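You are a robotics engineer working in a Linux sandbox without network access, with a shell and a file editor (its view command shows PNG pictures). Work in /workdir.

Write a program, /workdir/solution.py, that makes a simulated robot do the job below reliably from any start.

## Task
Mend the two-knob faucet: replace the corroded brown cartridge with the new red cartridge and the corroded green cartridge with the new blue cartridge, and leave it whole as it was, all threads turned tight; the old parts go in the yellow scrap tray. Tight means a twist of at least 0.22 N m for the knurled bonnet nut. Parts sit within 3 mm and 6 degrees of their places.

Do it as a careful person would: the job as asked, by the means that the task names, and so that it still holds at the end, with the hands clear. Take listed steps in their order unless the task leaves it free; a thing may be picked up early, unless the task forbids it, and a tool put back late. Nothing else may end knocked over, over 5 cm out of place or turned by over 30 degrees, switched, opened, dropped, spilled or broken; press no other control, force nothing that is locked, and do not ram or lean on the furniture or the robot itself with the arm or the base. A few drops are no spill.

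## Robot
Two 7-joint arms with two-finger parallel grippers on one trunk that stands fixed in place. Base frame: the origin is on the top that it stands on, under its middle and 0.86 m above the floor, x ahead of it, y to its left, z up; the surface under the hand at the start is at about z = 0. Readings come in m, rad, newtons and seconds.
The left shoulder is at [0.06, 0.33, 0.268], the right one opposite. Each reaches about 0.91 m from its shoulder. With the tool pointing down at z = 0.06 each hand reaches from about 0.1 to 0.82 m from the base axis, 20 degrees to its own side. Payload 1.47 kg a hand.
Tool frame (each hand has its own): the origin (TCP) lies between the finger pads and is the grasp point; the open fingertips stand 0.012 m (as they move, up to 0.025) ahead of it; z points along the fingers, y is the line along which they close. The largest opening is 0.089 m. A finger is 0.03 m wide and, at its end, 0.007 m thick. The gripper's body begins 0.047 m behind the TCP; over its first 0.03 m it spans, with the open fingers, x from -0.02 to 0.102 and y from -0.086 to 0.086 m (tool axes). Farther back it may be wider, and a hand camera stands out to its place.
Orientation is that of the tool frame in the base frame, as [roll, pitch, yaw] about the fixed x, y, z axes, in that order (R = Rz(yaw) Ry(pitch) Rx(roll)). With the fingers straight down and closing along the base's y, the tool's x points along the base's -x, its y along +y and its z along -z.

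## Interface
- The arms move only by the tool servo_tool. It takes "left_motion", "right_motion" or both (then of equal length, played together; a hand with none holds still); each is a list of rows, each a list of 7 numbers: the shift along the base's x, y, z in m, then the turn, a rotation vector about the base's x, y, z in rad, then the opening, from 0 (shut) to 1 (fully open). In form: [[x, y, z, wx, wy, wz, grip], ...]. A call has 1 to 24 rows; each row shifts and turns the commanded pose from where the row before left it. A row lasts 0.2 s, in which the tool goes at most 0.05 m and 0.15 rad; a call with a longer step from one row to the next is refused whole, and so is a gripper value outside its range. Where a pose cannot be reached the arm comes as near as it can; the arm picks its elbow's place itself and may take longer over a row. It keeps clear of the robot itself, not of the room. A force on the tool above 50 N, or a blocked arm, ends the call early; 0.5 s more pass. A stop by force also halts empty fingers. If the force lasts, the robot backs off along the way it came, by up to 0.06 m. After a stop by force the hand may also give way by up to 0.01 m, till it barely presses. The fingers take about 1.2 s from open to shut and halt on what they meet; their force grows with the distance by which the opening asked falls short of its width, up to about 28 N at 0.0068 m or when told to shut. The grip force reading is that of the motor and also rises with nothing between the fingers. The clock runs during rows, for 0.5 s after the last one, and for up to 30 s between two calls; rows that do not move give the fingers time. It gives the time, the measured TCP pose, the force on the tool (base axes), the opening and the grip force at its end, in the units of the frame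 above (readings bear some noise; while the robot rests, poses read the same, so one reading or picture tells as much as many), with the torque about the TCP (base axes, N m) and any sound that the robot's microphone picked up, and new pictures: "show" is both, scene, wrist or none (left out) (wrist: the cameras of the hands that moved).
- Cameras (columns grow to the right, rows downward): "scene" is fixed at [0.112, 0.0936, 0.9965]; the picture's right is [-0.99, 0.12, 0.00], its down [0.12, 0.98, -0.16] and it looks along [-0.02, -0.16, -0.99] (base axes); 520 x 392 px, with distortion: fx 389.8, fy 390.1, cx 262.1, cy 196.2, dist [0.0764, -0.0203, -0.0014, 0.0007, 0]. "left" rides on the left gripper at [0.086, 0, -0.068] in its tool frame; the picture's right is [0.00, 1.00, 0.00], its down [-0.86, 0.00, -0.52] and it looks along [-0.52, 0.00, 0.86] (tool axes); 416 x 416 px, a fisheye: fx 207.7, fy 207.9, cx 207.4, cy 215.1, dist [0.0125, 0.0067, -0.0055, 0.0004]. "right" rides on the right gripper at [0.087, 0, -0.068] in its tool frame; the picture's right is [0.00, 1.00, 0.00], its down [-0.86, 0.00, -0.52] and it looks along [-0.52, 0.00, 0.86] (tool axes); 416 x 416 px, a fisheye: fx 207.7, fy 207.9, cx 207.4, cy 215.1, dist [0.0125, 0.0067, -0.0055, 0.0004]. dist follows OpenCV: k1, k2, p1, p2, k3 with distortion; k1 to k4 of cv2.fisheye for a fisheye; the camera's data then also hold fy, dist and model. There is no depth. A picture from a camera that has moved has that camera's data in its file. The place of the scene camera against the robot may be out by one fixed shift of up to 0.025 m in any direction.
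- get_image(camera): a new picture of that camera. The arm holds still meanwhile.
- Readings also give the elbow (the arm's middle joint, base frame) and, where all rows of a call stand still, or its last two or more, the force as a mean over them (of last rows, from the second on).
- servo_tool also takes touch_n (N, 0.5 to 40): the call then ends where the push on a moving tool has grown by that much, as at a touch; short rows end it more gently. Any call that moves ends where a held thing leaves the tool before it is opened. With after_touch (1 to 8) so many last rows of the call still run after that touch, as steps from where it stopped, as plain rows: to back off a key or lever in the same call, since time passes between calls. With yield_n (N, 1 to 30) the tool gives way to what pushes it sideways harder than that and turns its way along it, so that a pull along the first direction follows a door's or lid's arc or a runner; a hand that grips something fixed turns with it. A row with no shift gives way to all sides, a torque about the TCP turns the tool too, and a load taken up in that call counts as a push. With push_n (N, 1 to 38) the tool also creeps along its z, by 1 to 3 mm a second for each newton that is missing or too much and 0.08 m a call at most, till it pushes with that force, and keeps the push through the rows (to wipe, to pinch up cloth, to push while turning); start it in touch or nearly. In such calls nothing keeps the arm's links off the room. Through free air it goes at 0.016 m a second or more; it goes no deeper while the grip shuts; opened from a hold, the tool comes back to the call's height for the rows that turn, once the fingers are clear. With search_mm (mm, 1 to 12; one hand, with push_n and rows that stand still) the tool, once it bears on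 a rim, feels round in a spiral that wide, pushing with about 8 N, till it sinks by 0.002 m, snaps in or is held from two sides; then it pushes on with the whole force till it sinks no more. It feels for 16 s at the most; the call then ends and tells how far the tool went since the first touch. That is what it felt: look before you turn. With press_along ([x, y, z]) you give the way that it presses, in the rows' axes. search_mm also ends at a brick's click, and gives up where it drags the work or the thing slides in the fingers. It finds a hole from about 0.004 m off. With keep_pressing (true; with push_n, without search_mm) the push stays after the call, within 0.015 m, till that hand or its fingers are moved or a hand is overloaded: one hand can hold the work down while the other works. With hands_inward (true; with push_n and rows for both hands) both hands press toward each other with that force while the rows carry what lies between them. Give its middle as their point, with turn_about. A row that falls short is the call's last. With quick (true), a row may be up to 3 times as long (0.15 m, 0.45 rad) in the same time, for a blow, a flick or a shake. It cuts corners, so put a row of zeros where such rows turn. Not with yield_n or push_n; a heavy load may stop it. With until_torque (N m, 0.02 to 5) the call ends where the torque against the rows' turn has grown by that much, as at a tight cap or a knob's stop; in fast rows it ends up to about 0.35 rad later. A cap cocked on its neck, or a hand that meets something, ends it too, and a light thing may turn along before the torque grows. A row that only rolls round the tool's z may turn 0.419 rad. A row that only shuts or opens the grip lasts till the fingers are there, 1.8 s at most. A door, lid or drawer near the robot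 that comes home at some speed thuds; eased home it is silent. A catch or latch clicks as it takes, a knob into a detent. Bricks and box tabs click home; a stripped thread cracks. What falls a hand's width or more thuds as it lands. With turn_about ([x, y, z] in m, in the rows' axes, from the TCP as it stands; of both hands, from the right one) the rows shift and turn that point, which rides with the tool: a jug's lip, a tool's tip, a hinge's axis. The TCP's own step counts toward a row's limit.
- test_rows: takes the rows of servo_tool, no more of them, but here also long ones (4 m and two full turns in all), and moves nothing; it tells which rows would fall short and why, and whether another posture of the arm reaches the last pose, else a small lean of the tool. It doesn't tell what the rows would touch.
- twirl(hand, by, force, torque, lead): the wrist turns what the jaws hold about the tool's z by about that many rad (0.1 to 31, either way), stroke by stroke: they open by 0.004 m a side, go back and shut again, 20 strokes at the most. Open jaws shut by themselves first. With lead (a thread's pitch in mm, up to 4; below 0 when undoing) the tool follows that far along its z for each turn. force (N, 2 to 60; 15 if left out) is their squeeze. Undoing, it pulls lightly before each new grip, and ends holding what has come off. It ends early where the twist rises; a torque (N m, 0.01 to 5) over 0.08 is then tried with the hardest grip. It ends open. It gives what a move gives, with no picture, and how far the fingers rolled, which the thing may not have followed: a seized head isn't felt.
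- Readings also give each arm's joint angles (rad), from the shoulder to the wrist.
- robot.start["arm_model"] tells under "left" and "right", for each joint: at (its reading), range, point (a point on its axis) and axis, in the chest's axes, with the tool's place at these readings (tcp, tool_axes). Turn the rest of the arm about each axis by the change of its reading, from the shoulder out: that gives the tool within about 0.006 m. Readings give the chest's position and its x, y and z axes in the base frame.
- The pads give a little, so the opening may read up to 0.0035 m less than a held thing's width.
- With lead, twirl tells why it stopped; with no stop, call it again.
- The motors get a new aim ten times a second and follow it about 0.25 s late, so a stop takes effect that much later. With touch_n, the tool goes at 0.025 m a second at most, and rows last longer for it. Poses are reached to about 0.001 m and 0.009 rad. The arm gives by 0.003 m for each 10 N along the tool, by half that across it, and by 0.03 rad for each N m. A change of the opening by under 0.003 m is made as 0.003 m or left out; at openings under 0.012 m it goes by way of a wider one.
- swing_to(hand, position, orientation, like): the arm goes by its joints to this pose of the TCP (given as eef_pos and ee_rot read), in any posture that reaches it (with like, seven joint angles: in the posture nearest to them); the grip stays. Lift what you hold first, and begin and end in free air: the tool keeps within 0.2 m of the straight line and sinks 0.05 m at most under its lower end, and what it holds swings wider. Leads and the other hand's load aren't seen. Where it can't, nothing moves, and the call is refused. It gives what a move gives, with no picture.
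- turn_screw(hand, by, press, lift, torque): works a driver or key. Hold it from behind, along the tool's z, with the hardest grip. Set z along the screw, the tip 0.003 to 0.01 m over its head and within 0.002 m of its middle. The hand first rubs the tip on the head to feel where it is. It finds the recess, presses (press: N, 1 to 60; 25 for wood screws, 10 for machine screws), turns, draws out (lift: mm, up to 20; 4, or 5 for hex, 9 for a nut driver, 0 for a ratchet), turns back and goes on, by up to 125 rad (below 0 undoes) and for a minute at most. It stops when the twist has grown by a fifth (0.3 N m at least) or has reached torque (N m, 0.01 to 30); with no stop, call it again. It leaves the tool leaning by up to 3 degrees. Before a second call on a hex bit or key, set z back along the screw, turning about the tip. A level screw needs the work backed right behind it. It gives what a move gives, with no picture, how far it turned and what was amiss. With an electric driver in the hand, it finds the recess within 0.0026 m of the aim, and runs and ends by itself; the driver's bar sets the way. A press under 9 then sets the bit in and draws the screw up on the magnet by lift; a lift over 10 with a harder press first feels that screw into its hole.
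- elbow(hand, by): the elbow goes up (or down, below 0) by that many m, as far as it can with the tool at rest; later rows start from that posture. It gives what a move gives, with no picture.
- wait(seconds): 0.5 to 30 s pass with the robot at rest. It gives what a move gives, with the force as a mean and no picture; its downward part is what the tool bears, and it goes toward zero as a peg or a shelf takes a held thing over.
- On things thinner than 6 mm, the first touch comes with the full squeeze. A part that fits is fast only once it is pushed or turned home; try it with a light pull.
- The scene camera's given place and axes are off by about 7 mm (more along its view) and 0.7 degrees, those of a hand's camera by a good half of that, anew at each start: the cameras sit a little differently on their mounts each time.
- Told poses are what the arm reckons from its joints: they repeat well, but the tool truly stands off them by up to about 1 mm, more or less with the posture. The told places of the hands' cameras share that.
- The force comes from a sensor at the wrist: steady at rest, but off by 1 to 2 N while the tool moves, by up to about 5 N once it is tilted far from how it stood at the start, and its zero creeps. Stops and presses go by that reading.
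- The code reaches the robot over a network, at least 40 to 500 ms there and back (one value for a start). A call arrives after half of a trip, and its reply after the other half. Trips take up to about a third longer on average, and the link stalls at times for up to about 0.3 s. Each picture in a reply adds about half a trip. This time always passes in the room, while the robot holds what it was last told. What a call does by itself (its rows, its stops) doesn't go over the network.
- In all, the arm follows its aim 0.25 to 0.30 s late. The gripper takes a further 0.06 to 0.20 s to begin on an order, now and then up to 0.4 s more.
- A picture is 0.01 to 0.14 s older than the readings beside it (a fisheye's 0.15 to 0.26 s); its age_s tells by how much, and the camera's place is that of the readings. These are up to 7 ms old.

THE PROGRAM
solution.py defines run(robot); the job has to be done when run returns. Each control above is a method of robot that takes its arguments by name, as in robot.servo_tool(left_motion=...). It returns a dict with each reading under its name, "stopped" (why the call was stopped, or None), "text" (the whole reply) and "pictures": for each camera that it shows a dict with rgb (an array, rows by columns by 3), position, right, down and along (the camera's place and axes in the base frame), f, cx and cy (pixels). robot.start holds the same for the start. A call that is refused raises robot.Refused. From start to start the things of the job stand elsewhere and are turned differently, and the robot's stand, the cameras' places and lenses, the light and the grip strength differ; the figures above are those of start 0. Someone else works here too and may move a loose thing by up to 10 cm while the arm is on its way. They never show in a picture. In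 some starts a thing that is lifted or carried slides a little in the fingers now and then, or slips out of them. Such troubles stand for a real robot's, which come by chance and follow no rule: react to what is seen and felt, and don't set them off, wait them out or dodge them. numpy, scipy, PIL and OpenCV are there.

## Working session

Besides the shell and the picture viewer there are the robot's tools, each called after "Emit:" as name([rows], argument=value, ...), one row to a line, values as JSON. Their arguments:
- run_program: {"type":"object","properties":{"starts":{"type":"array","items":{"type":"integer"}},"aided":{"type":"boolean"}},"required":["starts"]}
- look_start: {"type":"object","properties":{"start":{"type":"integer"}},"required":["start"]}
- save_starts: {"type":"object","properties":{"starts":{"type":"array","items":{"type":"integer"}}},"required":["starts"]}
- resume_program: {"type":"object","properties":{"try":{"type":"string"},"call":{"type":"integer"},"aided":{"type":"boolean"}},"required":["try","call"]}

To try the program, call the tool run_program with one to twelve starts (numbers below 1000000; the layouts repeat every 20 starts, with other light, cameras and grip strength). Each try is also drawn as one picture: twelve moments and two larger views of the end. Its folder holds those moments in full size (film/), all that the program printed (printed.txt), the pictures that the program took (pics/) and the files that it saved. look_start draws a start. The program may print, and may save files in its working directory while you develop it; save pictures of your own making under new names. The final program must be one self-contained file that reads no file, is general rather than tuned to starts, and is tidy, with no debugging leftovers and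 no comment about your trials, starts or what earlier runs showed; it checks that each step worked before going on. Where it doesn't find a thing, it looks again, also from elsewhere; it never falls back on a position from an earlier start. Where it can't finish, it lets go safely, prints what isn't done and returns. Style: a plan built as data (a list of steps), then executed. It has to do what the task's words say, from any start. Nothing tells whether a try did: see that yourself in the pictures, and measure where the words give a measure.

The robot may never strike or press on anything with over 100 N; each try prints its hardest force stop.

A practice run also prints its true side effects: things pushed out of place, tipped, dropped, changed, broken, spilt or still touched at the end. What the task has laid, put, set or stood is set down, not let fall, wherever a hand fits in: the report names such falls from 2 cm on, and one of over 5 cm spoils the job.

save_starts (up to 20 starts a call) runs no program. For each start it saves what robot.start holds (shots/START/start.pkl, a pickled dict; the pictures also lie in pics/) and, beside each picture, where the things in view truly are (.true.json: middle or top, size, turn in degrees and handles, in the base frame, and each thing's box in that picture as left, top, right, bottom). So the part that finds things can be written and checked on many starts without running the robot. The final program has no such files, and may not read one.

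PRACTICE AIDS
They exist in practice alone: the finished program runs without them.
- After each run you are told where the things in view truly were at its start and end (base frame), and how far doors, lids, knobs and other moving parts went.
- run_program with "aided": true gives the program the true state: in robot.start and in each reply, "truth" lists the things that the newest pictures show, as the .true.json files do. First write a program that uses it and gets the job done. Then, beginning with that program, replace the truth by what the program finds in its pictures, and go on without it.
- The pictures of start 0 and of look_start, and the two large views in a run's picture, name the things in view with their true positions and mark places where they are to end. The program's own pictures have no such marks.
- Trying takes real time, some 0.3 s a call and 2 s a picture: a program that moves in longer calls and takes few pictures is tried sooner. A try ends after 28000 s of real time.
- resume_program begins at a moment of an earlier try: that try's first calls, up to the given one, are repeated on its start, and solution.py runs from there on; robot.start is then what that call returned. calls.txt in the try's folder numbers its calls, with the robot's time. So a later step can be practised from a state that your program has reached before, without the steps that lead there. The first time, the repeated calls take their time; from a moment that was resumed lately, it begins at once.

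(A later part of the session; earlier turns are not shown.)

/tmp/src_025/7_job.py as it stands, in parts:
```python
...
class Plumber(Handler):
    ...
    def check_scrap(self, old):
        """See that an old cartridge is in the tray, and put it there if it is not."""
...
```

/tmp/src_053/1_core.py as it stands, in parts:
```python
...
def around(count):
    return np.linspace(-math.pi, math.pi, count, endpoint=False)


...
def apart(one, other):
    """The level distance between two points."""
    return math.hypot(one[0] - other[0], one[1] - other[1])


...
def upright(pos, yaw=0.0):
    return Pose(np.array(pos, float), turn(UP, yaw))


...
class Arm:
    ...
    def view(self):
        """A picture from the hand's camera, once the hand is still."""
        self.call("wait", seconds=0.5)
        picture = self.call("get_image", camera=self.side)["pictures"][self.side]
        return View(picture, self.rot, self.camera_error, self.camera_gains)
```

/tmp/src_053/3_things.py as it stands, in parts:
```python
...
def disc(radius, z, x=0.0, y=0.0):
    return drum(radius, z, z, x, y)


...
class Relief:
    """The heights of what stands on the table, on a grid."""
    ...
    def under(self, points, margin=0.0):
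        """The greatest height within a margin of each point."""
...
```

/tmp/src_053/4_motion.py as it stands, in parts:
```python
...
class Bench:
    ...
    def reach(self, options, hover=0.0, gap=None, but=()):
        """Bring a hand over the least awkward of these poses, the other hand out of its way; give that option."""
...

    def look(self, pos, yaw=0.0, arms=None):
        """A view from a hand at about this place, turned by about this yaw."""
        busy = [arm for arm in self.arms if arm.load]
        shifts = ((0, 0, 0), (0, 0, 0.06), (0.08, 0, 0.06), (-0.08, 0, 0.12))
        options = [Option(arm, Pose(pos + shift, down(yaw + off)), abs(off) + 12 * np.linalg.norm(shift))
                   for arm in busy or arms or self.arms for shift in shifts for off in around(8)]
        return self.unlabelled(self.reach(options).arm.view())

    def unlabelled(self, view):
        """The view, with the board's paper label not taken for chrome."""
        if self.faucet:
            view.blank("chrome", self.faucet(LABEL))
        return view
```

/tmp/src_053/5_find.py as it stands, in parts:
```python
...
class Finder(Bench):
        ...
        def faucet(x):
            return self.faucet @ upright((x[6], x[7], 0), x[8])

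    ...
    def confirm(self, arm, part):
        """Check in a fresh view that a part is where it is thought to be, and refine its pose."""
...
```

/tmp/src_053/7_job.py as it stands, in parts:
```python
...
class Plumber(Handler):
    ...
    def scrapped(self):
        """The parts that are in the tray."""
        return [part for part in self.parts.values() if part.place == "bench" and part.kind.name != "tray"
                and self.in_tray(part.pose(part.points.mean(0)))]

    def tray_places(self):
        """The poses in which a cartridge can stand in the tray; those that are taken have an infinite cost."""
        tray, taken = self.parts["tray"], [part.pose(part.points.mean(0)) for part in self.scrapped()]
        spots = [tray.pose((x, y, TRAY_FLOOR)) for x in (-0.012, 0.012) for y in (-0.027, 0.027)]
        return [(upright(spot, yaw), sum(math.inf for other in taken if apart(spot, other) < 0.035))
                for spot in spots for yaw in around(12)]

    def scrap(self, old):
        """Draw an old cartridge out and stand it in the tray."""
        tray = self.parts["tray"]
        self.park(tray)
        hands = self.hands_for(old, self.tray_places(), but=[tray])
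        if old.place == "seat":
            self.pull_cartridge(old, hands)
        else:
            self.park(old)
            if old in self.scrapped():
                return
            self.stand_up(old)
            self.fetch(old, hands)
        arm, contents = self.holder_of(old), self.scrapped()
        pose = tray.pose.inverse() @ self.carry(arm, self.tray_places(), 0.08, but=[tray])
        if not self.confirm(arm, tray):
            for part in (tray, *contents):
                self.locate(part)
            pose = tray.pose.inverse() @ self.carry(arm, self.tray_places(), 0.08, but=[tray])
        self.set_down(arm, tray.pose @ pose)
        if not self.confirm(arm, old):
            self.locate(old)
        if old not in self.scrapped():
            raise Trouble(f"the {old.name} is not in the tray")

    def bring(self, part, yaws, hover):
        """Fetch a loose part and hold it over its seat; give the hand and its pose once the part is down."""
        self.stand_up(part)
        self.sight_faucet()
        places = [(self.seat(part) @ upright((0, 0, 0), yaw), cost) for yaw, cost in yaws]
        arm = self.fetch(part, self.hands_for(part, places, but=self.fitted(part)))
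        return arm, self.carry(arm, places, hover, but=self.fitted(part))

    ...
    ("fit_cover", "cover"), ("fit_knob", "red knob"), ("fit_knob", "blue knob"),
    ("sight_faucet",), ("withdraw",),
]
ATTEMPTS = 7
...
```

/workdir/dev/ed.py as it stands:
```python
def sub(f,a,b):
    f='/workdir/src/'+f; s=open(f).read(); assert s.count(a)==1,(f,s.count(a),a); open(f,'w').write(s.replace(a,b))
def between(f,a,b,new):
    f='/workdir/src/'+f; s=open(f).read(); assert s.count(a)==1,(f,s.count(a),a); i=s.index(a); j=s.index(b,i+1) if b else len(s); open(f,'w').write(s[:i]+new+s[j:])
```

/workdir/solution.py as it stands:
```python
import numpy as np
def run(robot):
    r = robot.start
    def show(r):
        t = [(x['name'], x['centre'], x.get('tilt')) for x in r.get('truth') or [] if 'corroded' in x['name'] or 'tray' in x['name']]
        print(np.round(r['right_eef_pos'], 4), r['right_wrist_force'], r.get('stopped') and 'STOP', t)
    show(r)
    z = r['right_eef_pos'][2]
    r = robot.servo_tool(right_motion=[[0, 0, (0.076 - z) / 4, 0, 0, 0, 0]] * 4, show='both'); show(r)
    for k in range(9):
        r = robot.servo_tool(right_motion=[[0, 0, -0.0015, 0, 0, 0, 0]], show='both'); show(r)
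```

Emit:
resume_program(try="054_start125", call=838, aided=true)

```text
start 125: the program ran to its end; ended at 1051 s after 10 calls; force stops 0; side effects: fc old cold is still touched; picture: runs/055_start125/film.png
truly, at the start (base frame, m): new red cartridge middle [0.243, -0.296, 0.01], turned 8.0 degrees; new blue cartridge middle [0.22, -0.14, 0.042], turned -144.0 degrees; chrome spout cover middle [0.251, 0.02, 0.096], turned -90.0 degrees; red faucet knob middle [0.285, 0.071, 0.106], turned -90.0 degrees; blue faucet knob middle [0.285, -0.031, 0.106], turned -90.0 degrees; scrap top [0.161, 0.01, 0.016], turned 6.0 degrees; brush washer key middle [0.41, -0.12, 0.038], slid to -0.0 (shut 0.0, open 0.003); brush washer middle [0.463, -0.14, 0.073], turned -90.0 degrees; toothbrush dock plug middle [0.676, -0.24, 0.192], turned -90.0 degrees; water flosser plug middle [0.676, -0.3, 0.192], turned -90.0 degrees; shaker cradle middle [0.455, 0.048, 0.049], turned to -0.0 degrees (shut 0.0, open 8.0); shaker start key middle [0.41, 0.065, 0.035], slid to -0.0 (shut 0.0, open 0.003); rechargeable battery middle [0.486, 0.004, 0.058], turned 0.0 degrees; toothbrush dock middle [0.54, -0.3, 0.021], turned -90.0 degrees; faucet body middle [0.285, 0.02, 0.045], turned -90.0 degrees; flosser wand middle [0.421, -0.49, 0.126], turned -90.0 degrees
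truly, at the end (base frame, m): new red cartridge middle [0.288, 0.071, 0.082], turned -15.0 degrees; new blue cartridge middle [0.221, -0.14, 0.042], turned -144.0 degrees; chrome spout cover middle [0.179, 0.149, 0.064], turned -90.0 degrees; knurled bonnet nut middle [0.287, 0.071, 0.075], turned 28.0 degrees; knurled bonnet nut middle [0.203, -0.078, 0.021], turned -24.0 degrees; red faucet knob middle [0.289, 0.19, 0.028], turned -90.0 degrees; blue faucet knob middle [0.309, -0.15, 0.028], turned -90.0 degrees; corroded brown cartridge middle [0.152, 0.0, 0.049], turned -90.0 degrees; corroded green cartridge middle [0.133, 0.023, 0.045], turned 0.0 degrees; scrap top [0.161, 0.011, 0.02], turned 6.0 degrees; yellow scrap tray middle [0.159, 0.011, 0.027], turned 6.0 degrees; faucet repair board middle [0.246, 0.02, 0.02], turned -90.0 degrees; faucet body middle [0.287, 0.02, 0.045], turned -90.0 degrees; filling jug middle [0.257, 0.679, 0.063], turned 100.0 degrees; shaker start key middle [0.41, 0.065, 0.035], slid to -0.0 (shut 0.0, open 0.003); wax warmer lid middle [0.5, 0.64, 0.12], turned to -0.0 degrees (shut 0.0, open 105.0)
truly, parts that move: brush washer key slides from 0 (shut) to 3 (open) mm: -0 at the start, -0 to -0 on the way, -0 at the end; shaker cradle turns from 0 (shut) to 8 (open) degrees: -0 at the start, -0 to -0 on the way, -0 at the end; shaker start key slides from 0 (shut) to 3 (open) mm: -0 at the start, -0 to -0 on the way, -0 at the end; flosser switch turns from 0 (shut) to 50 (open) degrees: -0 at the start, -0 to -0 on the way, -0 at the end; nail lamp timer key slides from 0 (shut) to 3 (open) mm: -0 at the start, -0 to -0 on the way, -0 at the end; charger switch turns from 0 (shut) to 50 (open) degrees: -0 at the start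, -0 to -0 on the way, -0 at the end; wax warmer lid turns from 0 (shut) to 105 (open) degrees: -0 at the start, -0 to -0 on the way, -0 at the end; wax warmer dial turns from 0 (shut) to 200 (open) degrees: 0 at the start, 0 to 0 on the way, 0 at the end
[0.1334 0.0195 0.1532] [0.6, 1.2, -0.6] None [('corroded brown cartridge', [0.191, 0.0, 0.046], 0), ('corroded green cartridge', [0.134, 0.019, 0.127], 1), ('yellow scrap tray', [0.162, 0.01, 0.023], 0)]
[0.1341 0.0202 0.0756] [0.5, 1.0, -0.2] None [('corroded brown cartridge', [0.191, 0.0, 0.046], 0), ('corroded green cartridge', [0.134, 0.02, 0.05], 1), ('yellow scrap tray', [0.162, 0.01, 0.023], 0)]
[0.1339 0.0199 0.0742] [0.4, 1.1, -0.7] None [('corroded brown cartridge', [0.191, 0.0, 0.046], 0), ('corroded green cartridge', [0.134, 0.02, 0.049], 1), ('yellow scrap tray', [0.162, 0.01, 0.023], 0)]
[0.1337 0.0196 0.0733] [0.4, 1.3, -0.4] None [('corroded brown cartridge', [0.191, 0.0, 0.046], 0), ('corroded green cartridge', [0.134, 0.02, 0.048], 1), ('yellow scrap tray', [0.162, 0.01, 0.023], 0)]
[0.1336 0.0199 0.0715] [0.5, 1.6, 0.5] None [('corroded brown cartridge', [0.191, 0.0, 0.047], 1), ('corroded green cartridge', [0.134, 0.02, 0.046], 1), ('yellow scrap tray', [0.162, 0.01, 0.023], 1)]
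[0.1336 0.0201 0.0713] [0.0, 0.3, 4.5] None [('corroded brown cartridge', [0.191, 0.0, 0.047], 1), ('corroded green cartridge', [0.134, 0.02, 0.046], 1), ('yellow scrap tray', [0.162, 0.01, 0.023], 1)]
[0.1333 0.0205 0.0708] [-1.3, -0.1, 5.6] None [('corroded brown cartridge', [0.184, 0.0, 0.054], 12), ('corroded green cartridge', [0.134, 0.021, 0.045], 1), ('yellow scrap tray', [0.16, 0.01, 0.026], 12)]
[0.1332 0.0207 0.0704] [-2.3, -0.4, 9.0] None [('corroded brown cartridge', [0.152, -0.001, 0.049], 15), ('corroded green cartridge', [0.133, 0.021, 0.045], 1), ('yellow scrap tray', [0.159, 0.01, 0.027], 16)]
[0.1332 0.0213 0.0705] [-2.6, -0.7, 11.4] None [('corroded brown cartridge', [0.152, -0.001, 0.049], 15), ('corroded green cartridge', [0.133, 0.021, 0.045], 1), ('yellow scrap tray', [0.159, 0.01, 0.027], 16)]
[0.133  0.0221 0.0704] [-3.0, -1.0, 15.2] None [('corroded brown cartridge', [0.152, 0.0, 0.049], 15), ('corroded green cartridge', [0.133, 0.022, 0.045], 1), ('yellow scrap tray', [0.159, 0.011, 0.027], 16)]
[0.133  0.0233 0.07  ] [-3.0, -1.3, 17.0] None [('corroded brown cartridge', [0.152, 0.0, 0.049], 16), ('corroded green cartridge', [0.133, 0.023, 0.045], 2), ('yellow scrap tray', [0.159, 0.011, 0.027], 16)]
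```

```bash
cd /workdir && cat > /tmp/e3.py <<'EOF'
exec(open('/workdir/dev/ed.py').read())
between('7_job.py','    def tray_places(self):','    def scrap(self, old):','''    def tray_places(self):
        """The poses in which a cartridge can stand in the tray; those that are taken have an infinite cost.

        Setting a part down where the tray overhangs the board would tip the tray.
        """
        tray, board, places = self.parts["tray"], Relief([self.faucet(BOARD)]), []
        for spot in tray.pose([(x, y, TRAY_FLOOR) for x in (-0.02, 0.02) for y in (-0.027, 0.027)]):
            room = min((apart(spot, part.pose(part.points.mean(0))) for part in self.scrapped()), default=1.0)
            overhangs = board.under(spot + disc(0.005, 0)).min() < tray.pose.pos[2] - 0.005
            cost = math.inf if room < 0.035 else (room < 0.05) + 6 * overhangs
            places += [(upright(spot, yaw), cost) for yaw in around(12)]
        return places

''')
sub('7_job.py','''    def bring(self, part, yaws, hover):
''','''    def check_scrap(self, old):
        """See that an old cartridge is still in the tray, and put it back if it is not."""
        arm = self.poise(vec(max(old.pose.pos[0], 0.19), old.pose.pos[1], 0.2))
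        for part in (self.parts["tray"], old):
            if part.place == "bench" and not self.confirm(arm, part):
                part.place = None
        self.scrap(old)

    def bring(self, part, yaws, hover):
''')
sub('7_job.py','''    ("sight_faucet",), ("withdraw",),
''','''    ("sight_faucet",), ("check_scrap", "brown cartridge"), ("check_scrap", "green cartridge"), ("withdraw",),
''')
sub('4_motion.py','''    def look(self, pos, yaw=0.0, arms=None):
        """A view from a hand at about this place, turned by about this yaw."""
''','''    def poise(self, pos, yaw=0.0, arms=None):
        """Bring a hand to about this place, turned by about this yaw; give that hand."""
''')
sub('4_motion.py','''        return self.unlabelled(self.reach(options).arm.view())
''','''        return self.reach(options).arm

    def look(self, pos, yaw=0.0, arms=None):
        """A view from a hand at about this place and yaw."""
        return self.unlabelled(self.poise(pos, yaw, arms).view())
''')
EOF
python3 /tmp/e3.py && dev/build.sh && awk 'length > 120' src/*.py; cat dev/drop.py | head -30
```

```text
2024 solution.py
import random
def drop(self, part):
    rng = random.Random(NCALL[0])
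    hover = {'knob': 0.036, 'nut': 0.062, 'cartridge': 0.04, 'cover': 0.082}[part.kind.name]
    places = [(self.seat(part) @ upright((0, 0, 0), yaw), 0) for yaw in (around(12) if part.kind.name != 'cover' else [0])]
    arm = self.pick(part, self.hands_for(part, places, but=self.fitted(part)))
    goal = Pose((self.seat(part) @ top_grip(part, 0)).raised(hover).pos, arm.aim.rot)
    poses = self.route(arm, [], goal, 0, self.relief())
    arm.path(poses[:max(2, round(rng.uniform(0.3, 1.0) * len(poses)))])
    where = arm.pose @ arm.load_pose
    arm.jaws(part.kind.opening); arm.jaws(0)
    with suppress(Trouble): self.check_load(arm)
    self.back_off()
    self.look(at_height(where.pos, 0.3))
    t = true_of(part, where.pos)
    print('DROP', part.name, 'from', np.round(self.faucet.inverse()(where.pos), 3), part.place, '->', t and (np.round(self.faucet.inverse()(vec(*t['centre'])), 3), t.get('tilt')))
def regain(self, part):
    t0 = self.readings['time']
    if part.place == 'seat': self.take_off(part)
    self.stand_up(part)
    self.pick(part); self.park(part)
    print('  regained', part.name, 'in %.0f s' % (self.readings['time'] - t0), err(part, part.pose))
def unseat(self, old):
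    if old.place == 'seat': self.pull_cartridge(old)
    self.park(old)
Plumber.drop, Plumber.regain, Plumber.unseat = drop, regain, unseat
def _run(robot):
    p = Plumber(robot); lost = set()
    for step in PLAN:
        if step[-1] in lost: continue
```

Emit:
run_program(starts=[125,114,129,102], aided=true)

```text
start 125: the program ran to its end; ended at 1436 s after 1164 calls; force stops 1, the hardest at 55 N; side effects: none; picture: runs/056_start125/film.png
truly, at the start (base frame, m): new red cartridge middle [0.243, -0.296, 0.01], turned 8.0 degrees; new blue cartridge middle [0.22, -0.14, 0.042], turned -144.0 degrees; chrome spout cover middle [0.251, 0.02, 0.096], turned -90.0 degrees; red faucet knob middle [0.285, 0.071, 0.106], turned -90.0 degrees; blue faucet knob middle [0.285, -0.031, 0.106], turned -90.0 degrees; scrap top [0.161, 0.01, 0.016], turned 6.0 degrees; brush washer key middle [0.41, -0.12, 0.038], slid to -0.0 (shut 0.0, open 0.003); brush washer middle [0.463, -0.14, 0.073], turned -90.0 degrees; toothbrush dock plug middle [0.676, -0.24, 0.192], turned -90.0 degrees; water flosser plug middle [0.676, -0.3, 0.192], turned -90.0 degrees; shaker cradle middle [0.455, 0.048, 0.049], turned to -0.0 degrees (shut 0.0, open 8.0); shaker start key middle [0.41, 0.065, 0.035], slid to -0.0 (shut 0.0, open 0.003); rechargeable battery middle [0.486, 0.004, 0.058], turned 0.0 degrees; toothbrush dock middle [0.54, -0.3, 0.021], turned -90.0 degrees; faucet body middle [0.285, 0.02, 0.045], turned -90.0 degrees; flosser wand middle [0.421, -0.49, 0.126], turned -90.0 degrees
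truly, at the end (base frame, m): chrome spout cover middle [0.253, 0.02, 0.096], turned -90.0 degrees; red faucet knob middle [0.286, 0.071, 0.106], turned -89.0 degrees; blue faucet knob middle [0.286, -0.031, 0.106], turned -90.0 degrees; corroded brown cartridge middle [0.192, -0.008, 0.046], turned -90.0 degrees; corroded green cartridge middle [0.188, 0.029, 0.046], turned 91.0 degrees; scrap top [0.163, 0.01, 0.016], turned 5.0 degrees; filling jug middle [0.257, 0.679, 0.063], turned 100.0 degrees; flosser wand middle [0.421, -0.49, 0.126], turned -90.0 degrees; beaker middle [0.21, -0.47, 0.043], turned 0.0 degrees; wax warmer lid middle [0.5, 0.64, 0.12], turned to -0.0 degrees (shut 0.0, open 105.0); gel nail swatch middle [0.222, 0.48, 0.004], turned 0.0 degrees; wax warmer dial middle [0.408, 0.64, 0.034], turned to 0.0 degrees (shut 0.0, open 200.0); nail lamp timer key middle [0.448, 0.438, 0.086], slid to -0.0 (shut 0.0, open 0.003); wax pot middle [0.5, 0.624, 0.089], turned -90.0 degrees; gel nail swatch middle [0.222, 0.42, 0.004], turned 0.0 degrees; flosser switch middle [0.442, -0.435, 0.038], turned to -0.0 degrees (shut 0.0, open 50.0)
truly, parts that move: brush washer key slides from 0 (shut) to 3 (open) mm: -0 at the start, -0 to -0 on the way, -0 at the end; shaker cradle turns from 0 (shut) to 8 (open) degrees: -0 at the start, -0 to -0 on the way, -0 at the end; shaker start key slides from 0 (shut) to 3 (open) mm: -0 at the start, -0 to -0 on the way, -0 at the end; flosser switch turns from 0 (shut) to 50 (open) degrees: -0 at the start, -0 to -0 on the way, -0 at the end; nail lamp timer key slides from 0 (shut) to 3 (open) mm: -0 at the start, -0 to -0 on the way, -0 at the end; charger switch turns from 0 (shut) to 50 (open) degrees: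 -0 at the start, -0 to -0 on the way, -0 at the end; wax warmer lid turns from 0 (shut) to 105 (open) degrees: -0 at the start, -0 to -0 on the way, -0 at the end; wax warmer dial turns from 0 (shut) to 200 (open) degrees: 0 at the start, 0 to 0 on the way, 0 at the end
The faucet is mended.

start 114: the program ran to its end; ended at 1390 s after 1089 calls; force stops 0; side effects: none; picture: runs/056_start114/film.png
truly, at the start (base frame, m): new red cartridge middle [0.341, -0.051, 0.042], turned 24.0 degrees; new blue cartridge middle [0.279, -0.176, 0.042], turned -36.0 degrees; chrome spout cover middle [0.251, -0.03, 0.096], turned -90.0 degrees; red faucet knob middle [0.285, 0.021, 0.106], turned -90.0 degrees; blue faucet knob middle [0.285, -0.081, 0.106], turned -90.0 degrees; scrap top [0.172, -0.018, 0.016], turned 9.0 degrees; brush washer plug middle [0.676, 0.11, 0.192], turned -90.0 degrees; battery charger plug middle [0.676, 0.17, 0.192], turned -90.0 degrees; shaker cradle middle [0.455, -0.002, 0.049], turned to -0.0 degrees (shut 0.0, open 8.0); shaker start key middle [0.41, 0.015, 0.035], slid to -0.0 (shut 0.0, open 0.003); rechargeable battery middle [0.486, -0.046, 0.058], turned 0.0 degrees; charger switch middle [0.465, 0.19, 0.027], turned to -0.0 degrees (shut 0.0, open 50.0); battery charger middle [0.493, 0.15, 0.024], turned -90.0 degrees; brush washer key middle [0.41, -0.17, 0.038], slid to -0.0 (shut 0.0, open 0.003); polish shaker middle [0.448, -0.01, 0.03], turned -90.0 degrees; battery charger cord middle [0.632, 0.163, 0.059]
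truly, at the end (base frame, m): chrome spout cover middle [0.252, -0.029, 0.096], turned -91.0 degrees; red faucet knob middle [0.287, 0.021, 0.106], turned -91.0 degrees; blue faucet knob middle [0.286, -0.081, 0.106], turned -91.0 degrees; corroded brown cartridge middle [0.195, 0.006, 0.046], turned -119.0 degrees; corroded green cartridge middle [0.202, -0.031, 0.046], turned 0.0 degrees; scrap top [0.173, -0.018, 0.016], turned 9.0 degrees; filling jug middle [0.257, 0.629, 0.063], turned 100.0 degrees; beaker middle [0.21, -0.52, 0.043], turned 0.0 degrees; flosser wand middle [0.421, -0.54, 0.126], turned -90.0 degrees; wax warmer lid middle [0.5, 0.59, 0.12], turned to -0.0 degrees (shut 0.0, open 105.0); wax warmer dial middle [0.408, 0.59, 0.034], turned to 0.0 degrees (shut 0.0, open 200.0); wax pot middle [0.5, 0.574, 0.089], turned -90.0 degrees; flosser switch middle [0.442, -0.485, 0.038], turned to -0.0 degrees (shut 0.0, open 50.0); gel nail swatch middle [0.222, 0.43, 0.004], turned 0.0 degrees; nail lamp timer key middle [0.448, 0.388, 0.086], slid to -0.0 (shut 0.0, open 0.003); wax warmer middle [0.497, 0.59, 0.057], turned -90.0 degrees
truly, parts that move: shaker cradle turns from 0 (shut) to 8 (open) degrees: -0 at the start, -0 to -0 on the way, -0 at the end; shaker start key slides from 0 (shut) to 3 (open) mm: -0 at the start, -0 to -0 on the way, -0 at the end; charger switch turns from 0 (shut) to 50 (open) degrees: -0 at the start, -0 to -0 on the way, -0 at the end; brush washer key slides from 0 (shut) to 3 (open) mm: -0 at the start, -0 to -0 on the way, -0 at the end; flosser switch turns from 0 (shut) to 50 (open) degrees: -0 at the start, -0 to -0 on the way, -0 at the end; nail lamp timer key slides from 0 (shut) to 3 (open) mm: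 -0 at the start, -0 to -0 on the way, -0 at the end; wax warmer lid turns from 0 (shut) to 105 (open) degrees: -0 at the start, -0 to -0 on the way, -0 at the end; wax warmer dial turns from 0 (shut) to 200 (open) degrees: 0 at the start, 0 to 0 on the way, 0 at the end
The faucet is mended.

start 129: the program ran to its end; ended at 1578 s after 1112 calls; force stops 0; side effects: none; picture: runs/056_start129/film.png
truly, at the start (base frame, m): new red cartridge middle [0.21, 0.012, 0.042], turned 24.0 degrees; new blue cartridge middle [0.155, -0.059, 0.01], turned -94.0 degrees; chrome spout cover middle [0.301, 0.02, 0.096], turned -90.0 degrees; red faucet knob middle [0.335, 0.071, 0.106], turned -90.0 degrees; blue faucet knob middle [0.335, -0.031, 0.106], turned -90.0 degrees; scrap top [0.345, 0.228, 0.016], turned -90.0 degrees; brush washer key middle [0.46, -0.12, 0.038], slid to -0.0 (shut 0.0, open 0.003); faucet body middle [0.335, 0.02, 0.045], turned -90.0 degrees; brush washer middle [0.513, -0.14, 0.073], turned -90.0 degrees; yellow scrap tray middle [0.345, 0.228, 0.023], turned -90.0 degrees; rechargeable battery middle [0.536, 0.004, 0.058], turned 0.0 degrees; faucet repair board middle [0.295, 0.02, 0.02], turned -90.0 degrees; shaker cradle middle [0.505, 0.048, 0.049], turned to -0.0 degrees (shut 0.0, open 8.0); shaker start key middle [0.46, 0.065, 0.035], slid to -0.0 (shut 0.0, open 0.003); polish shaker middle [0.498, 0.04, 0.03], turned -90.0 degrees; gel nail swatch middle [0.272, 0.36, 0.004], turned 0.0 degrees
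truly, at the end (base frame, m): new red cartridge middle [0.336, 0.072, 0.082], turned 24.0 degrees; new blue cartridge middle [0.336, -0.029, 0.082], turned 134.0 degrees; chrome spout cover middle [0.301, 0.022, 0.096], turned -90.0 degrees; red faucet knob middle [0.254, 0.061, 0.028], turned -92.0 degrees; blue faucet knob middle [0.339, -0.148, 0.028], turned -90.0 degrees; corroded brown cartridge middle [0.365, 0.204, 0.046], turned -88.0 degrees; corroded green cartridge middle [0.366, 0.257, 0.046], turned -60.0 degrees; scrap top [0.346, 0.229, 0.016], turned -90.0 degrees; filling jug middle [0.307, 0.679, 0.063], turned 100.0 degrees; beaker middle [0.26, -0.47, 0.043], turned 0.0 degrees; gel nail swatch middle [0.272, 0.48, 0.004], turned 0.0 degrees; flosser wand middle [0.471, -0.49, 0.126], turned -90.0 degrees; gel nail swatch middle [0.272, 0.42, 0.004], turned 0.0 degrees; nail lamp timer key middle [0.498, 0.438, 0.086], slid to -0.0 (shut 0.0, open 0.003); gel nail swatch middle [0.272, 0.36, 0.004], turned 0.0 degrees; flosser switch middle [0.492, -0.435, 0.038], turned to -0.0 degrees (shut 0.0, open 50.0)
truly, parts that move: brush washer key slides from 0 (shut) to 3 (open) mm: -0 at the start, -0 to -0 on the way, -0 at the end; shaker cradle turns from 0 (shut) to 8 (open) degrees: -0 at the start, -0 to -0 on the way, -0 at the end; shaker start key slides from 0 (shut) to 3 (open) mm: -0 at the start, -0 to -0 on the way, -0 at the end; nail lamp timer key slides from 0 (shut) to 3 (open) mm: -0 at the start, -0 to -0 on the way, -0 at the end; flosser switch turns from 0 (shut) to 50 (open) degrees: -0 at the start, -0 to -0 on the way, -0 at the end; charger switch turns from 0 (shut) to 50 (open) degrees: -0 at the start, -0 to -0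 on the way, -0 at the end; wax warmer dial turns from 0 (shut) to 200 (open) degrees: 0 at the start, 0 to 0 on the way, 0 at the end; wax warmer lid turns from 0 (shut) to 105 (open) degrees: -0 at the start, -0 to -0 on the way, -0 at the end
fit_knob red knob: no hand gets at the red knob
fit_knob red knob: no hand gets at the red knob
fit_knob red knob: no hand gets at the red knob
fit_knob red knob: no hand gets at the red knob
fit_knob red knob: no hand gets at the red knob
fit_knob red knob: no hand gets at the red knob
fit_knob red knob: no hand gets at the red knob
Not done: fit_knob red knob; fit_knob blue knob; sight_faucet; check_scrap brown cartridge; check_scrap green cartridge; withdraw

start 102: the program ran to its end; ended at 1710 s after 1242 calls; force stops 0; side effects: none; picture: runs/056_start102/film.png
truly, at the start (base frame, m): new red cartridge middle [0.223, -0.198, 0.042], turned 151.0 degrees; new blue cartridge middle [0.13, -0.163, 0.03], turned 102.0 degrees; chrome spout cover middle [0.251, 0.07, 0.096], turned -90.0 degrees; red faucet knob middle [0.285, 0.121, 0.106], turned -90.0 degrees; blue faucet knob middle [0.285, 0.019, 0.106], turned -90.0 degrees; scrap top [0.259, 0.217, 0.016], turned -7.0 degrees; brush washer key middle [0.41, -0.07, 0.038], slid to -0.0 (shut 0.0, open 0.003); brush washer middle [0.463, -0.09, 0.073], turned -90.0 degrees; shaker start key middle [0.41, 0.115, 0.035], slid to -0.0 (shut 0.0, open 0.003); shaker cradle middle [0.455, 0.098, 0.049], turned to -0.0 degrees (shut 0.0, open 8.0); faucet body middle [0.285, 0.07, 0.045], turned -90.0 degrees; rechargeable battery middle [0.486, 0.054, 0.058], turned 0.0 degrees; toothbrush dock plug middle [0.676, -0.19, 0.192],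 turned -90.0 degrees; yellow scrap tray middle [0.259, 0.217, 0.023], turned -7.0 degrees; polish shaker middle [0.448, 0.09, 0.03], turned -90.0 degrees; water flosser plug middle [0.676, -0.25, 0.192], turned -90.0 degrees
truly, at the end (base frame, m): chrome spout cover middle [0.255, 0.069, 0.096], turned -89.0 degrees; red faucet knob middle [0.287, 0.121, 0.106], turned -91.0 degrees; blue faucet knob middle [0.288, 0.019, 0.106], turned -163.0 degrees; corroded brown cartridge middle [0.285, 0.192, 0.046], turned -91.0 degrees; corroded green cartridge middle [0.291, 0.23, 0.046], turned 60.0 degrees; scrap top [0.261, 0.216, 0.016], turned -7.0 degrees; filling jug middle [0.257, 0.729, 0.063], turned 100.0 degrees; nail lamp timer key middle [0.448, 0.488, 0.086], slid to -0.0 (shut 0.0, open 0.003); flosser wand middle [0.421, -0.44, 0.126], turned -90.0 degrees; gel nail swatch middle [0.222, 0.53, 0.004], turned 0.0 degrees; beaker middle [0.21, -0.42, 0.043], turned 0.0 degrees; gel nail swatch middle [0.222, 0.47, 0.004], turned 0.0 degrees; wax warmer lid middle [0.5, 0.69, 0.12], turned to -0.0 degrees (shut 0.0, open 105.0); wax warmer dial middle [0.408, 0.69, 0.034], turned to 0.0 degrees (shut 0.0, open 200.0); gel nail swatch middle [0.222, 0.41, 0.004], turned 0.0 degrees; wax pot middle [0.5, 0.674, 0.089], turned -90.0 degrees
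truly, parts that move: brush washer key slides from 0 (shut) to 3 (open) mm: -0 at the start, -0 to -0 on the way, -0 at the end; shaker start key slides from 0 (shut) to 3 (open) mm: -0 at the start, -0 to -0 on the way, -0 at the end; shaker cradle turns from 0 (shut) to 8 (open) degrees: -0 at the start, -0 to -0 on the way, -0 at the end; charger switch turns from 0 (shut) to 50 (open) degrees: -0 at the start, -0 to -0 on the way, -0 at the end; flosser switch turns from 0 (shut) to 50 (open) degrees: -0 at the start, -0 to -0 on the way, -0 at the end; nail lamp timer key slides from 0 (shut) to 3 (open) mm: -0 at the start, -0 to -0 on the way, -0 at the end; wax warmer lid turns from 0 (shut) to 105 (open) degrees: -0 at the start, -0 to -0 on the way, -0 at the end; wax warmer dial turns from 0 (shut) to 200 (open) degrees: 0 at the start, 0 to 0 on the way, 0 at the end
The faucet is mended.
```

```bash
cd /workdir; ls; ls runs | tail -20; cat dev/L; cat dev/build.sh; wc -l src/*
```

```text
__pycache__
dev
log.txt
pics
runs
shots
solution.py
src
start0
053_start114
053_start116
053_start117
053_start118
053_start119
054_start120
054_start121
054_start122
054_start123
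054_start124
054_start125
054_start126
054_start127
054_start128
054_start129
055_start125
056_start102
056_start114
056_start125
056_start129
#!/bin/bash
# L run [from-pattern]: compact log
sed -n "/${2:-.}/,\$p" /workdir/runs/$1/log.txt | sed -e 's/ cpu[0-9]*$//; s/\[ /[/g; s/ \]/]/g; s/\([^ ]\)  */\1 /g; s/stopped in row [0-9]* ([a-z]* hand): //; s/ttilt/tt/; s/tyaw/ty/; s/would fall short/FS/; s/the arm would meet the robot.s body/BODY/; s/no clear posture reaches the last pose from here/noposture/' | cut -c1-${W:-200}
#!/bin/bash
# build.sh final | build.sh [python assignments...]
cd /workdir
if [ "$1" = final ]; then cat src/[1-7]_*.py > solution.py; else (cat src/[1-7]_*.py dev/layer.py; for a in "$@"; do echo "$a"; done) > solution.py; fi
python3 -m py_compile solution.py && python3 -m pyflakes solution.py 2>/dev/null; wc -l solution.py
  344 src/1_core.py
  202 src/2_view.py
  154 src/3_things.py
  253 src/4_motion.py
  296 src/5_find.py
  290 src/6_handle.py
  344 src/7_job.py
 1883 total
```

```bash
cd /workdir; cat src/6_handle.py
```

```text
# ---------------------------------------------------------------- taking up and putting down

HOVER = 0.045           # how high a hand waits over a grip
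SLACK = 0.003           # the fingertips may meet the surface this much before the part that they set down

# Grips across a round part that lies: the hand's slant towards the part's top, its roll, and a cost.
# The steeply slanted ones can stand it up at once; the others can only lay it down somewhere handier.
SIDE_GRIPS = [(slant, roll, 1.2 - slant if slant > least else 8) for roll, least in ((math.pi, 0.42), (0, 0.92))
              for slant in np.arange(-0.95, 1.2, 0.1)]
TURNING_GRIPS = (0.55, math.pi), (1.05, 0)      # these suit a part both when it lies and when it stands


def side_grip(part, slant, roll):
    """The tool's pose in the axes of a lying part, with the fingertips just clear of the surface."""
    rot = turn(LEFT, slant - math.pi / 2) @ down(roll)
    tips = vec(part.radius - 0.0025 - 0.015 * abs(math.sin(slant)), 0, 0.0045 + 0.015 * math.cos(slant))
    return Pose(tips - 0.025 * rot[:, 2], rot)


def top_grip(part, yaw):
    return Pose(part.kind.grip, down(yaw))


def slanted_grip(part, yaw, slant):
    """A grip from above on a standing part, with the hand leaning about the line along which it closes."""
    rot = turn(UP, yaw) @ turn(LEFT, slant) @ DOWN
    tips = part.kind.grip - 0.0215 * UP + math.copysign(0.006, slant) * rot[:, 0]
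    return Pose(tips - 0.025 * rot[:, 2], rot)


def release_gap(arm):
    """The opening at which a hand lets go of its part."""
    return max(arm.load.kind.opening, arm.load_gap + 0.01)


class Handler(Finder):
    """Takes parts up and puts them down."""

    def grips(self, part, hands=None):
        """The ways to take a part as it stands or lies; hands holds a cost for each hand.

        Close to its own base an arm can only reach with a slanted hand, which is a last resort for a standing part.
        """
        if part.kind.name == "cover":
            slants, cost = (0, 0.35, 0.7, -0.35) if part.place == "bench" else (0,), 8 * (not part.lies)
            grips = [(part.pose @ Pose(part.kind.grip, turn(LEFT, slant) @ down(yaw)), cost * bool(slant))
                     for slant in slants for yaw in (0, math.pi)]
        elif part.pose.tilt > 2.4:
            grips = [(upright(part.pose(part.height * UP), yaw) @ side_grip(part, *grip), 0)
                     for yaw in around(12) for grip in TURNING_GRIPS]
        elif part.lies:
            axes = Pose(part.pose.pos, lean(part.pose.tilt, part.heading))
            grips = [(axes @ side_grip(part, slant, roll), cost) for slant, roll, cost in SIDE_GRIPS]
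        else:
            grips = [(part.pose @ top_grip(part, yaw), 4 * (part.kind.name == "knob") * abs(math.cos(yaw)))
                     for yaw in around(24)]
            grips += [(part.pose @ slanted_grip(part, yaw, slant), 8)
                      for yaw in around(16) for slant in (0.55, -0.55) if part.place == "bench"]
        return [Option(arm, pose, cost + (hands[arm] if hands else 0) + 4 * (arm is part.balked))
                for arm in self.arms for pose, cost in grips]

    def edge_grips(self, part):
        """Ways to take a round part that is up against something: if it lies by its ends, and a little off centre."""
        if abs(part.pose.tilt - math.pi / 2) < 0.25:
            tips = part.pose(part.height / 2 * UP) - (part.radius - 0.003) * UP
            poses = [Pose(tips + tip_reach(part.height) * UP, down(part.heading + side * math.pi / 2))
                     for side in (1, -1)]
        else:
            poses = [part.pose @ top_grip(part, yaw) for yaw in around(12)
                     if part.kind.name == "cartridge" and not part.lies]
        return [Option(arm, pose @ upright(shift * AHEAD), 200 * abs(shift))
                for arm in self.arms for pose in poses for shift in (0, 0.009, -0.009)]

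    def hands_for(self, part, places, but):
        """For each hand, how awkward it would be to stand a part at the handiest of these places."""
        relief, hand = self.relief(but), hand_points(part.kind.opening)
        return {arm: min(20, *(cost + self.strain(arm, pose @ top_grip(part, yaw), hand, relief)
                               for pose, cost in places for yaw in around(4))) for arm in self.arms}

    def lower_around(self, arm, part, pose):
        """Lower the open fingers to a pose round a part."""
        arm.move(Pose(at_height(pose.pos, min(arm.aim.pos[2], pose.pos[2] + HOVER)), pose.rot))
        arm.trim()
        if arm.move(pose, touch_n=5)["stopped"]:
            if arm.pos[2] > pose.pos[2] + 0.004:
                raise self.bump(arm, f"the fingers met something on their way round the {part.name}")
            arm.rise(0.0015)
        else:
            arm.trim()

    def shut_on(self, arm, part, width=None):
        """Shut the jaws, and check that the part is between them."""
        arm.jaws(0)
        excess = arm.gap - (width or part.kind.width)
        if abs(excess) > 0.0065:
            if excess < 0:
                part.place = None
            raise Trouble(f"the jaws did not close on the {part.name}")

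    def hold(self, arm, part):
        """Note that a part now rides with the hand, midway between the jaws."""
        pose = arm.pose.inverse() @ part.pose
        across = pose(part.points)[:, 1]
        arm.load, arm.load_gap = part, arm.gap
        arm.load_pose = Pose(pose.pos - (across.min() + across.max()) / 2 * LEFT, pose.rot)
        part.place, part.misses = "hand", 0

    def lift(self, arm, by, **options):
        arm.rise(by, **options)
        self.check_load(arm)

    def holder_of(self, part):
        return next((arm for arm in self.arms if arm.load is part), None)

    def approach(self, part, hands):
        """Bring a hand over a loose part, with narrower jaws or another grip where it is hemmed in.

        Give the option taken, and the width that the jaws will meet.
        """
        width = max(part.kind.width, 0.0205 * part.lies)
        ways = [(self.grips(part, hands), width, part.kind.opening),
                (self.grips(part, hands), width, (part.kind.opening + width) / 2),
                (self.edge_grips(part), *((part.height, part.height + 0.014) if part.lies else (width, width + 0.012)))]
        for options, width, opening in ways[::-1] if part.misses > 2 else ways:
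            with suppress(NoWay):
                return self.reach(options, HOVER, opening, but=[part]), width
        raise NoWay(f"no hand gets at the {part.name}")

    def take_up(self, part, hands=None):
        """Take a loose part up, wherever it has got to; give the hand that holds it.

        Glare can hide a part from the hand that hovers over it, so it is enough that it is found again in its place.
        """
        doubted = None
        for _ in range(4):
            if part.place is None:
                self.locate(part)
            (arm, pose, _), width = self.approach(part, hands)
            grip, part.place = part.pose.inverse() @ pose, None
            if self.confirm(arm, part) or (doubted and apart(doubted.pos, part.pose.pos) < 0.008):
                part.misses += 1
                self.lower_around(arm, part, part.pose @ grip)
                self.shut_on(arm, part, width)
                self.hold(arm, part)
                self.lift(arm, 0.02, step=0.01)
                return arm
            doubted = part.pose
        raise Trouble(f"the {part.name} is not where it was seen")

    def pick(self, part, hands=None):
        """Take a loose part up; where no hand gets at it, first put its neighbours somewhere else."""
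        with suppress(NoWay):
            return self.take_up(part, hands)
        loose = [other for other in self.parts.values() if other is not part and other.place == "bench"
                 and other.kind.name != "tray" and not self.in_tray(other.pose.pos)]
        for other in sorted(loose, key=lambda other: apart(other.pose.pos, part.pose.pos)):
            if apart(other.pose.pos, part.pose.pos) < 0.15:
                with suppress(NoWay):
                    self.take_up(other)
                self.park(other, away_from=[part.pose.pos])
                with suppress(NoWay):
                    return self.take_up(part, hands)
        raise NoWay(f"no hand gets at the {part.name}")

    def fetch(self, part, hands):
        """Take a standing part up from above."""
        arm = self.pick(part, hands)
        if arm.load_pose.tilt < math.pi - 0.15:
            raise Trouble(f"the {part.name} is not held from above")
        return arm

    def spots(self, part, away_from):
        """Poses at which a part could stand free on the board or the table, with their costs, best first."""
        relief = Relief(TRUNK + self.keep_out + self.solids(but=[part]) + self.cover_room())
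        clearance = cv2.distanceTransform((relief.grids[0] < 0.02).astype(np.uint8), cv2.DIST_L2, 5) * relief.CELL
        is_cover = part.kind.name == "cover"
        base = block((-0.036, 0.036), (-0.086, 0.086), (0, 0)) if is_cover else disc(part.radius + 0.012, 0)
        grid = self.faucet(block((-0.2, 0.08), (-0.44, 0.28), (0, 0), pitch=0.01))
        spots = []
        for yaw in around(4) if is_cover else (0,):
            rot = self.faucet.rot @ turn(UP, yaw)
            ground = relief.under(grid[:, None] + base @ rot.T)
            cells = relief.cells(grid[:, None] + part.points @ rot.T)
            for pos, heights, room in zip(grid, ground, clearance[cells[..., 1], cells[..., 0]].min(1)):
                if np.ptp(heights) == 0 and room > 0.012:
                    cost = (40 * max(0, 0.06 - room) + 20 * max(0, 0.23 - pos[0]) + 0.3 * abs(yaw)
                            + 3 * apart(pos, self.seat(part).pos) + (heights[0] == 0 and not is_cover)
                            + sum(40 * max(0, 0.26 - apart(pos, arm.chain.points[0])) for arm in self.arms)
                            + sum(3 for point in away_from if apart(pos, point) < 0.12)
                            + sum(3 for point in self.bumps if apart(pos, point) < 0.06))
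                    spots.append((Pose(at_height(pos, heights[0]), rot), cost))
        chosen = []
        for pose, cost in sorted(spots, key=lambda spot: spot[1]):
            if len(chosen) < 30 and all(apart(pose.pos, other.pos) > 0.035 or pose.rot is not other.rot
                                        for other, _ in chosen):
                chosen.append((pose, cost))
        return chosen

    def lying_places(self, arm, spots):
        """Poses in which the held part could lie at these spots so that it is easy to stand up, with their costs."""
        part, fingers = arm.load, arm.load_pose.rot[2]
        relief, hand = self.relief(), hand_points(part.kind.opening)
        hand_on_top = upright((0, 0, 0), -math.atan2(fingers[1], fingers[0]))
        label = Relief([self.faucet(LABEL)])
        for spot, cost in spots:
            for heading in around(8):
                pose = Pose(spot.pos, lean(math.pi / 2, heading)) @ upright((-part.radius, 0, -0.0135))
                if relief.room(pose(part.points) + 0.001 * UP, 0.01) > 0:
                    later = min(self.strain(next_arm, pose @ side_grip(part, *grip), hand, relief)
                                for next_arm in self.arms for grip in TURNING_GRIPS)
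                    yield pose @ hand_on_top, 20 + cost + min(later, 20) + 3 * bool(label.under(spot.pos, 0.02))

    def carry(self, arm, places, hover, but=()):
        """Bring the held part over the handiest of these poses; give the tool's pose for it."""
        options = [Option(arm, pose.raised(SLACK) @ arm.load_pose.inverse(), cost) for pose, cost in places]
        try:
            return self.reach(options, hover - SLACK, release_gap(arm), but).pose.raised(-SLACK)
        except NoWay:
            arm.load.balked = arm
            raise

    def set_down(self, arm, pose):
        """Lower the held part till it stands, and let go of it."""
        part = arm.load
        touched = arm.path([pose.raised(0.02), pose.raised(-0.03)], touch_n=2.5)["stopped"]
        self.check_load(arm)
        if not touched or arm.pos[2] > pose.pos[2] + 0.014:
            raise self.bump(arm, f"the {part.name} did not come down on the surface")
        part.pose = Pose(at_height(arm.pos, pose.pos[2]), pose.rot) @ arm.load_pose
        self.let_go(arm, "bench")

    def let_go(self, arm, place):
        """Open the jaws and rise clear of the part."""
        arm.jaws(release_gap(arm))
        arm.load.place, arm.load = place, None
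        arm.rise(HOVER, step=0.02)

    def park(self, part, away_from=()):
        """Stand a part that is in a hand at a free spot, or find one that has got lost."""
        if part.place == "hand":
            arm, spots = self.holder_of(part), self.spots(part, away_from)
            if part.kind.name == "cover":
                places = spots
            else:
                places = [(spot @ upright((0, 0, 0), yaw), cost) for spot, cost in spots for yaw in around(12)]
                places += self.lying_places(arm, spots) if part.lies else []
            try:
                pose = self.carry(arm, places, 0.025)
            except NoWay:
                if not part.lies:
                    raise
                pose = self.carry(arm, [(part.pose, 0)], 0.025)
            self.set_down(arm, pose)
            if not self.confirm(arm, part):
                part.place = None
        if part.place is None:
            self.locate(part)

    def free_hands(self, keep=()):
        """Put down what the hands hold, except for these parts."""
        for arm in self.arms:
            if arm.load and arm.load not in keep:
                self.park(arm.load)

    def stand_up(self, part, gone=()):
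        """Get a loose part to stand on its foot, where a hand can take it from above once these parts are gone."""
        self.park(part)
        tried = []
        while part.lies or min(self.hands_for(part, [(part.pose, 0)], but=[part, *gone]).values()) > 4:
            if len(tried) == 6:
                raise Trouble(f"the {part.name} does not get to stand within reach")
            tried.append(part.pose.pos)
            self.pick(part)
            self.park(part, away_from=tried[1:])

    def back_off(self):
        """After trouble, bring both hands up into free air; one that holds nothing loose opens first."""
        for arm in self.arms:
            with suppress(Trouble):
                self.check_load(arm)
            if arm.pos[2] < 0.17:
                if not arm.load and arm.asked_gap == 0 and arm.gap > 0.005:
                    arm.jaws(min(FULL_GAP, arm.gap + 0.012))
                if arm.load and apart(arm.pos, self.faucet.pos) < 0.07:
                    arm.slide(0.03, 20)
                arm.move(Pose(at_height(arm.pos, 0.18), arm.aim.rot), step=0.02)
            if not arm.load:
                arm.prepare_jaws(FULL_GAP)
```

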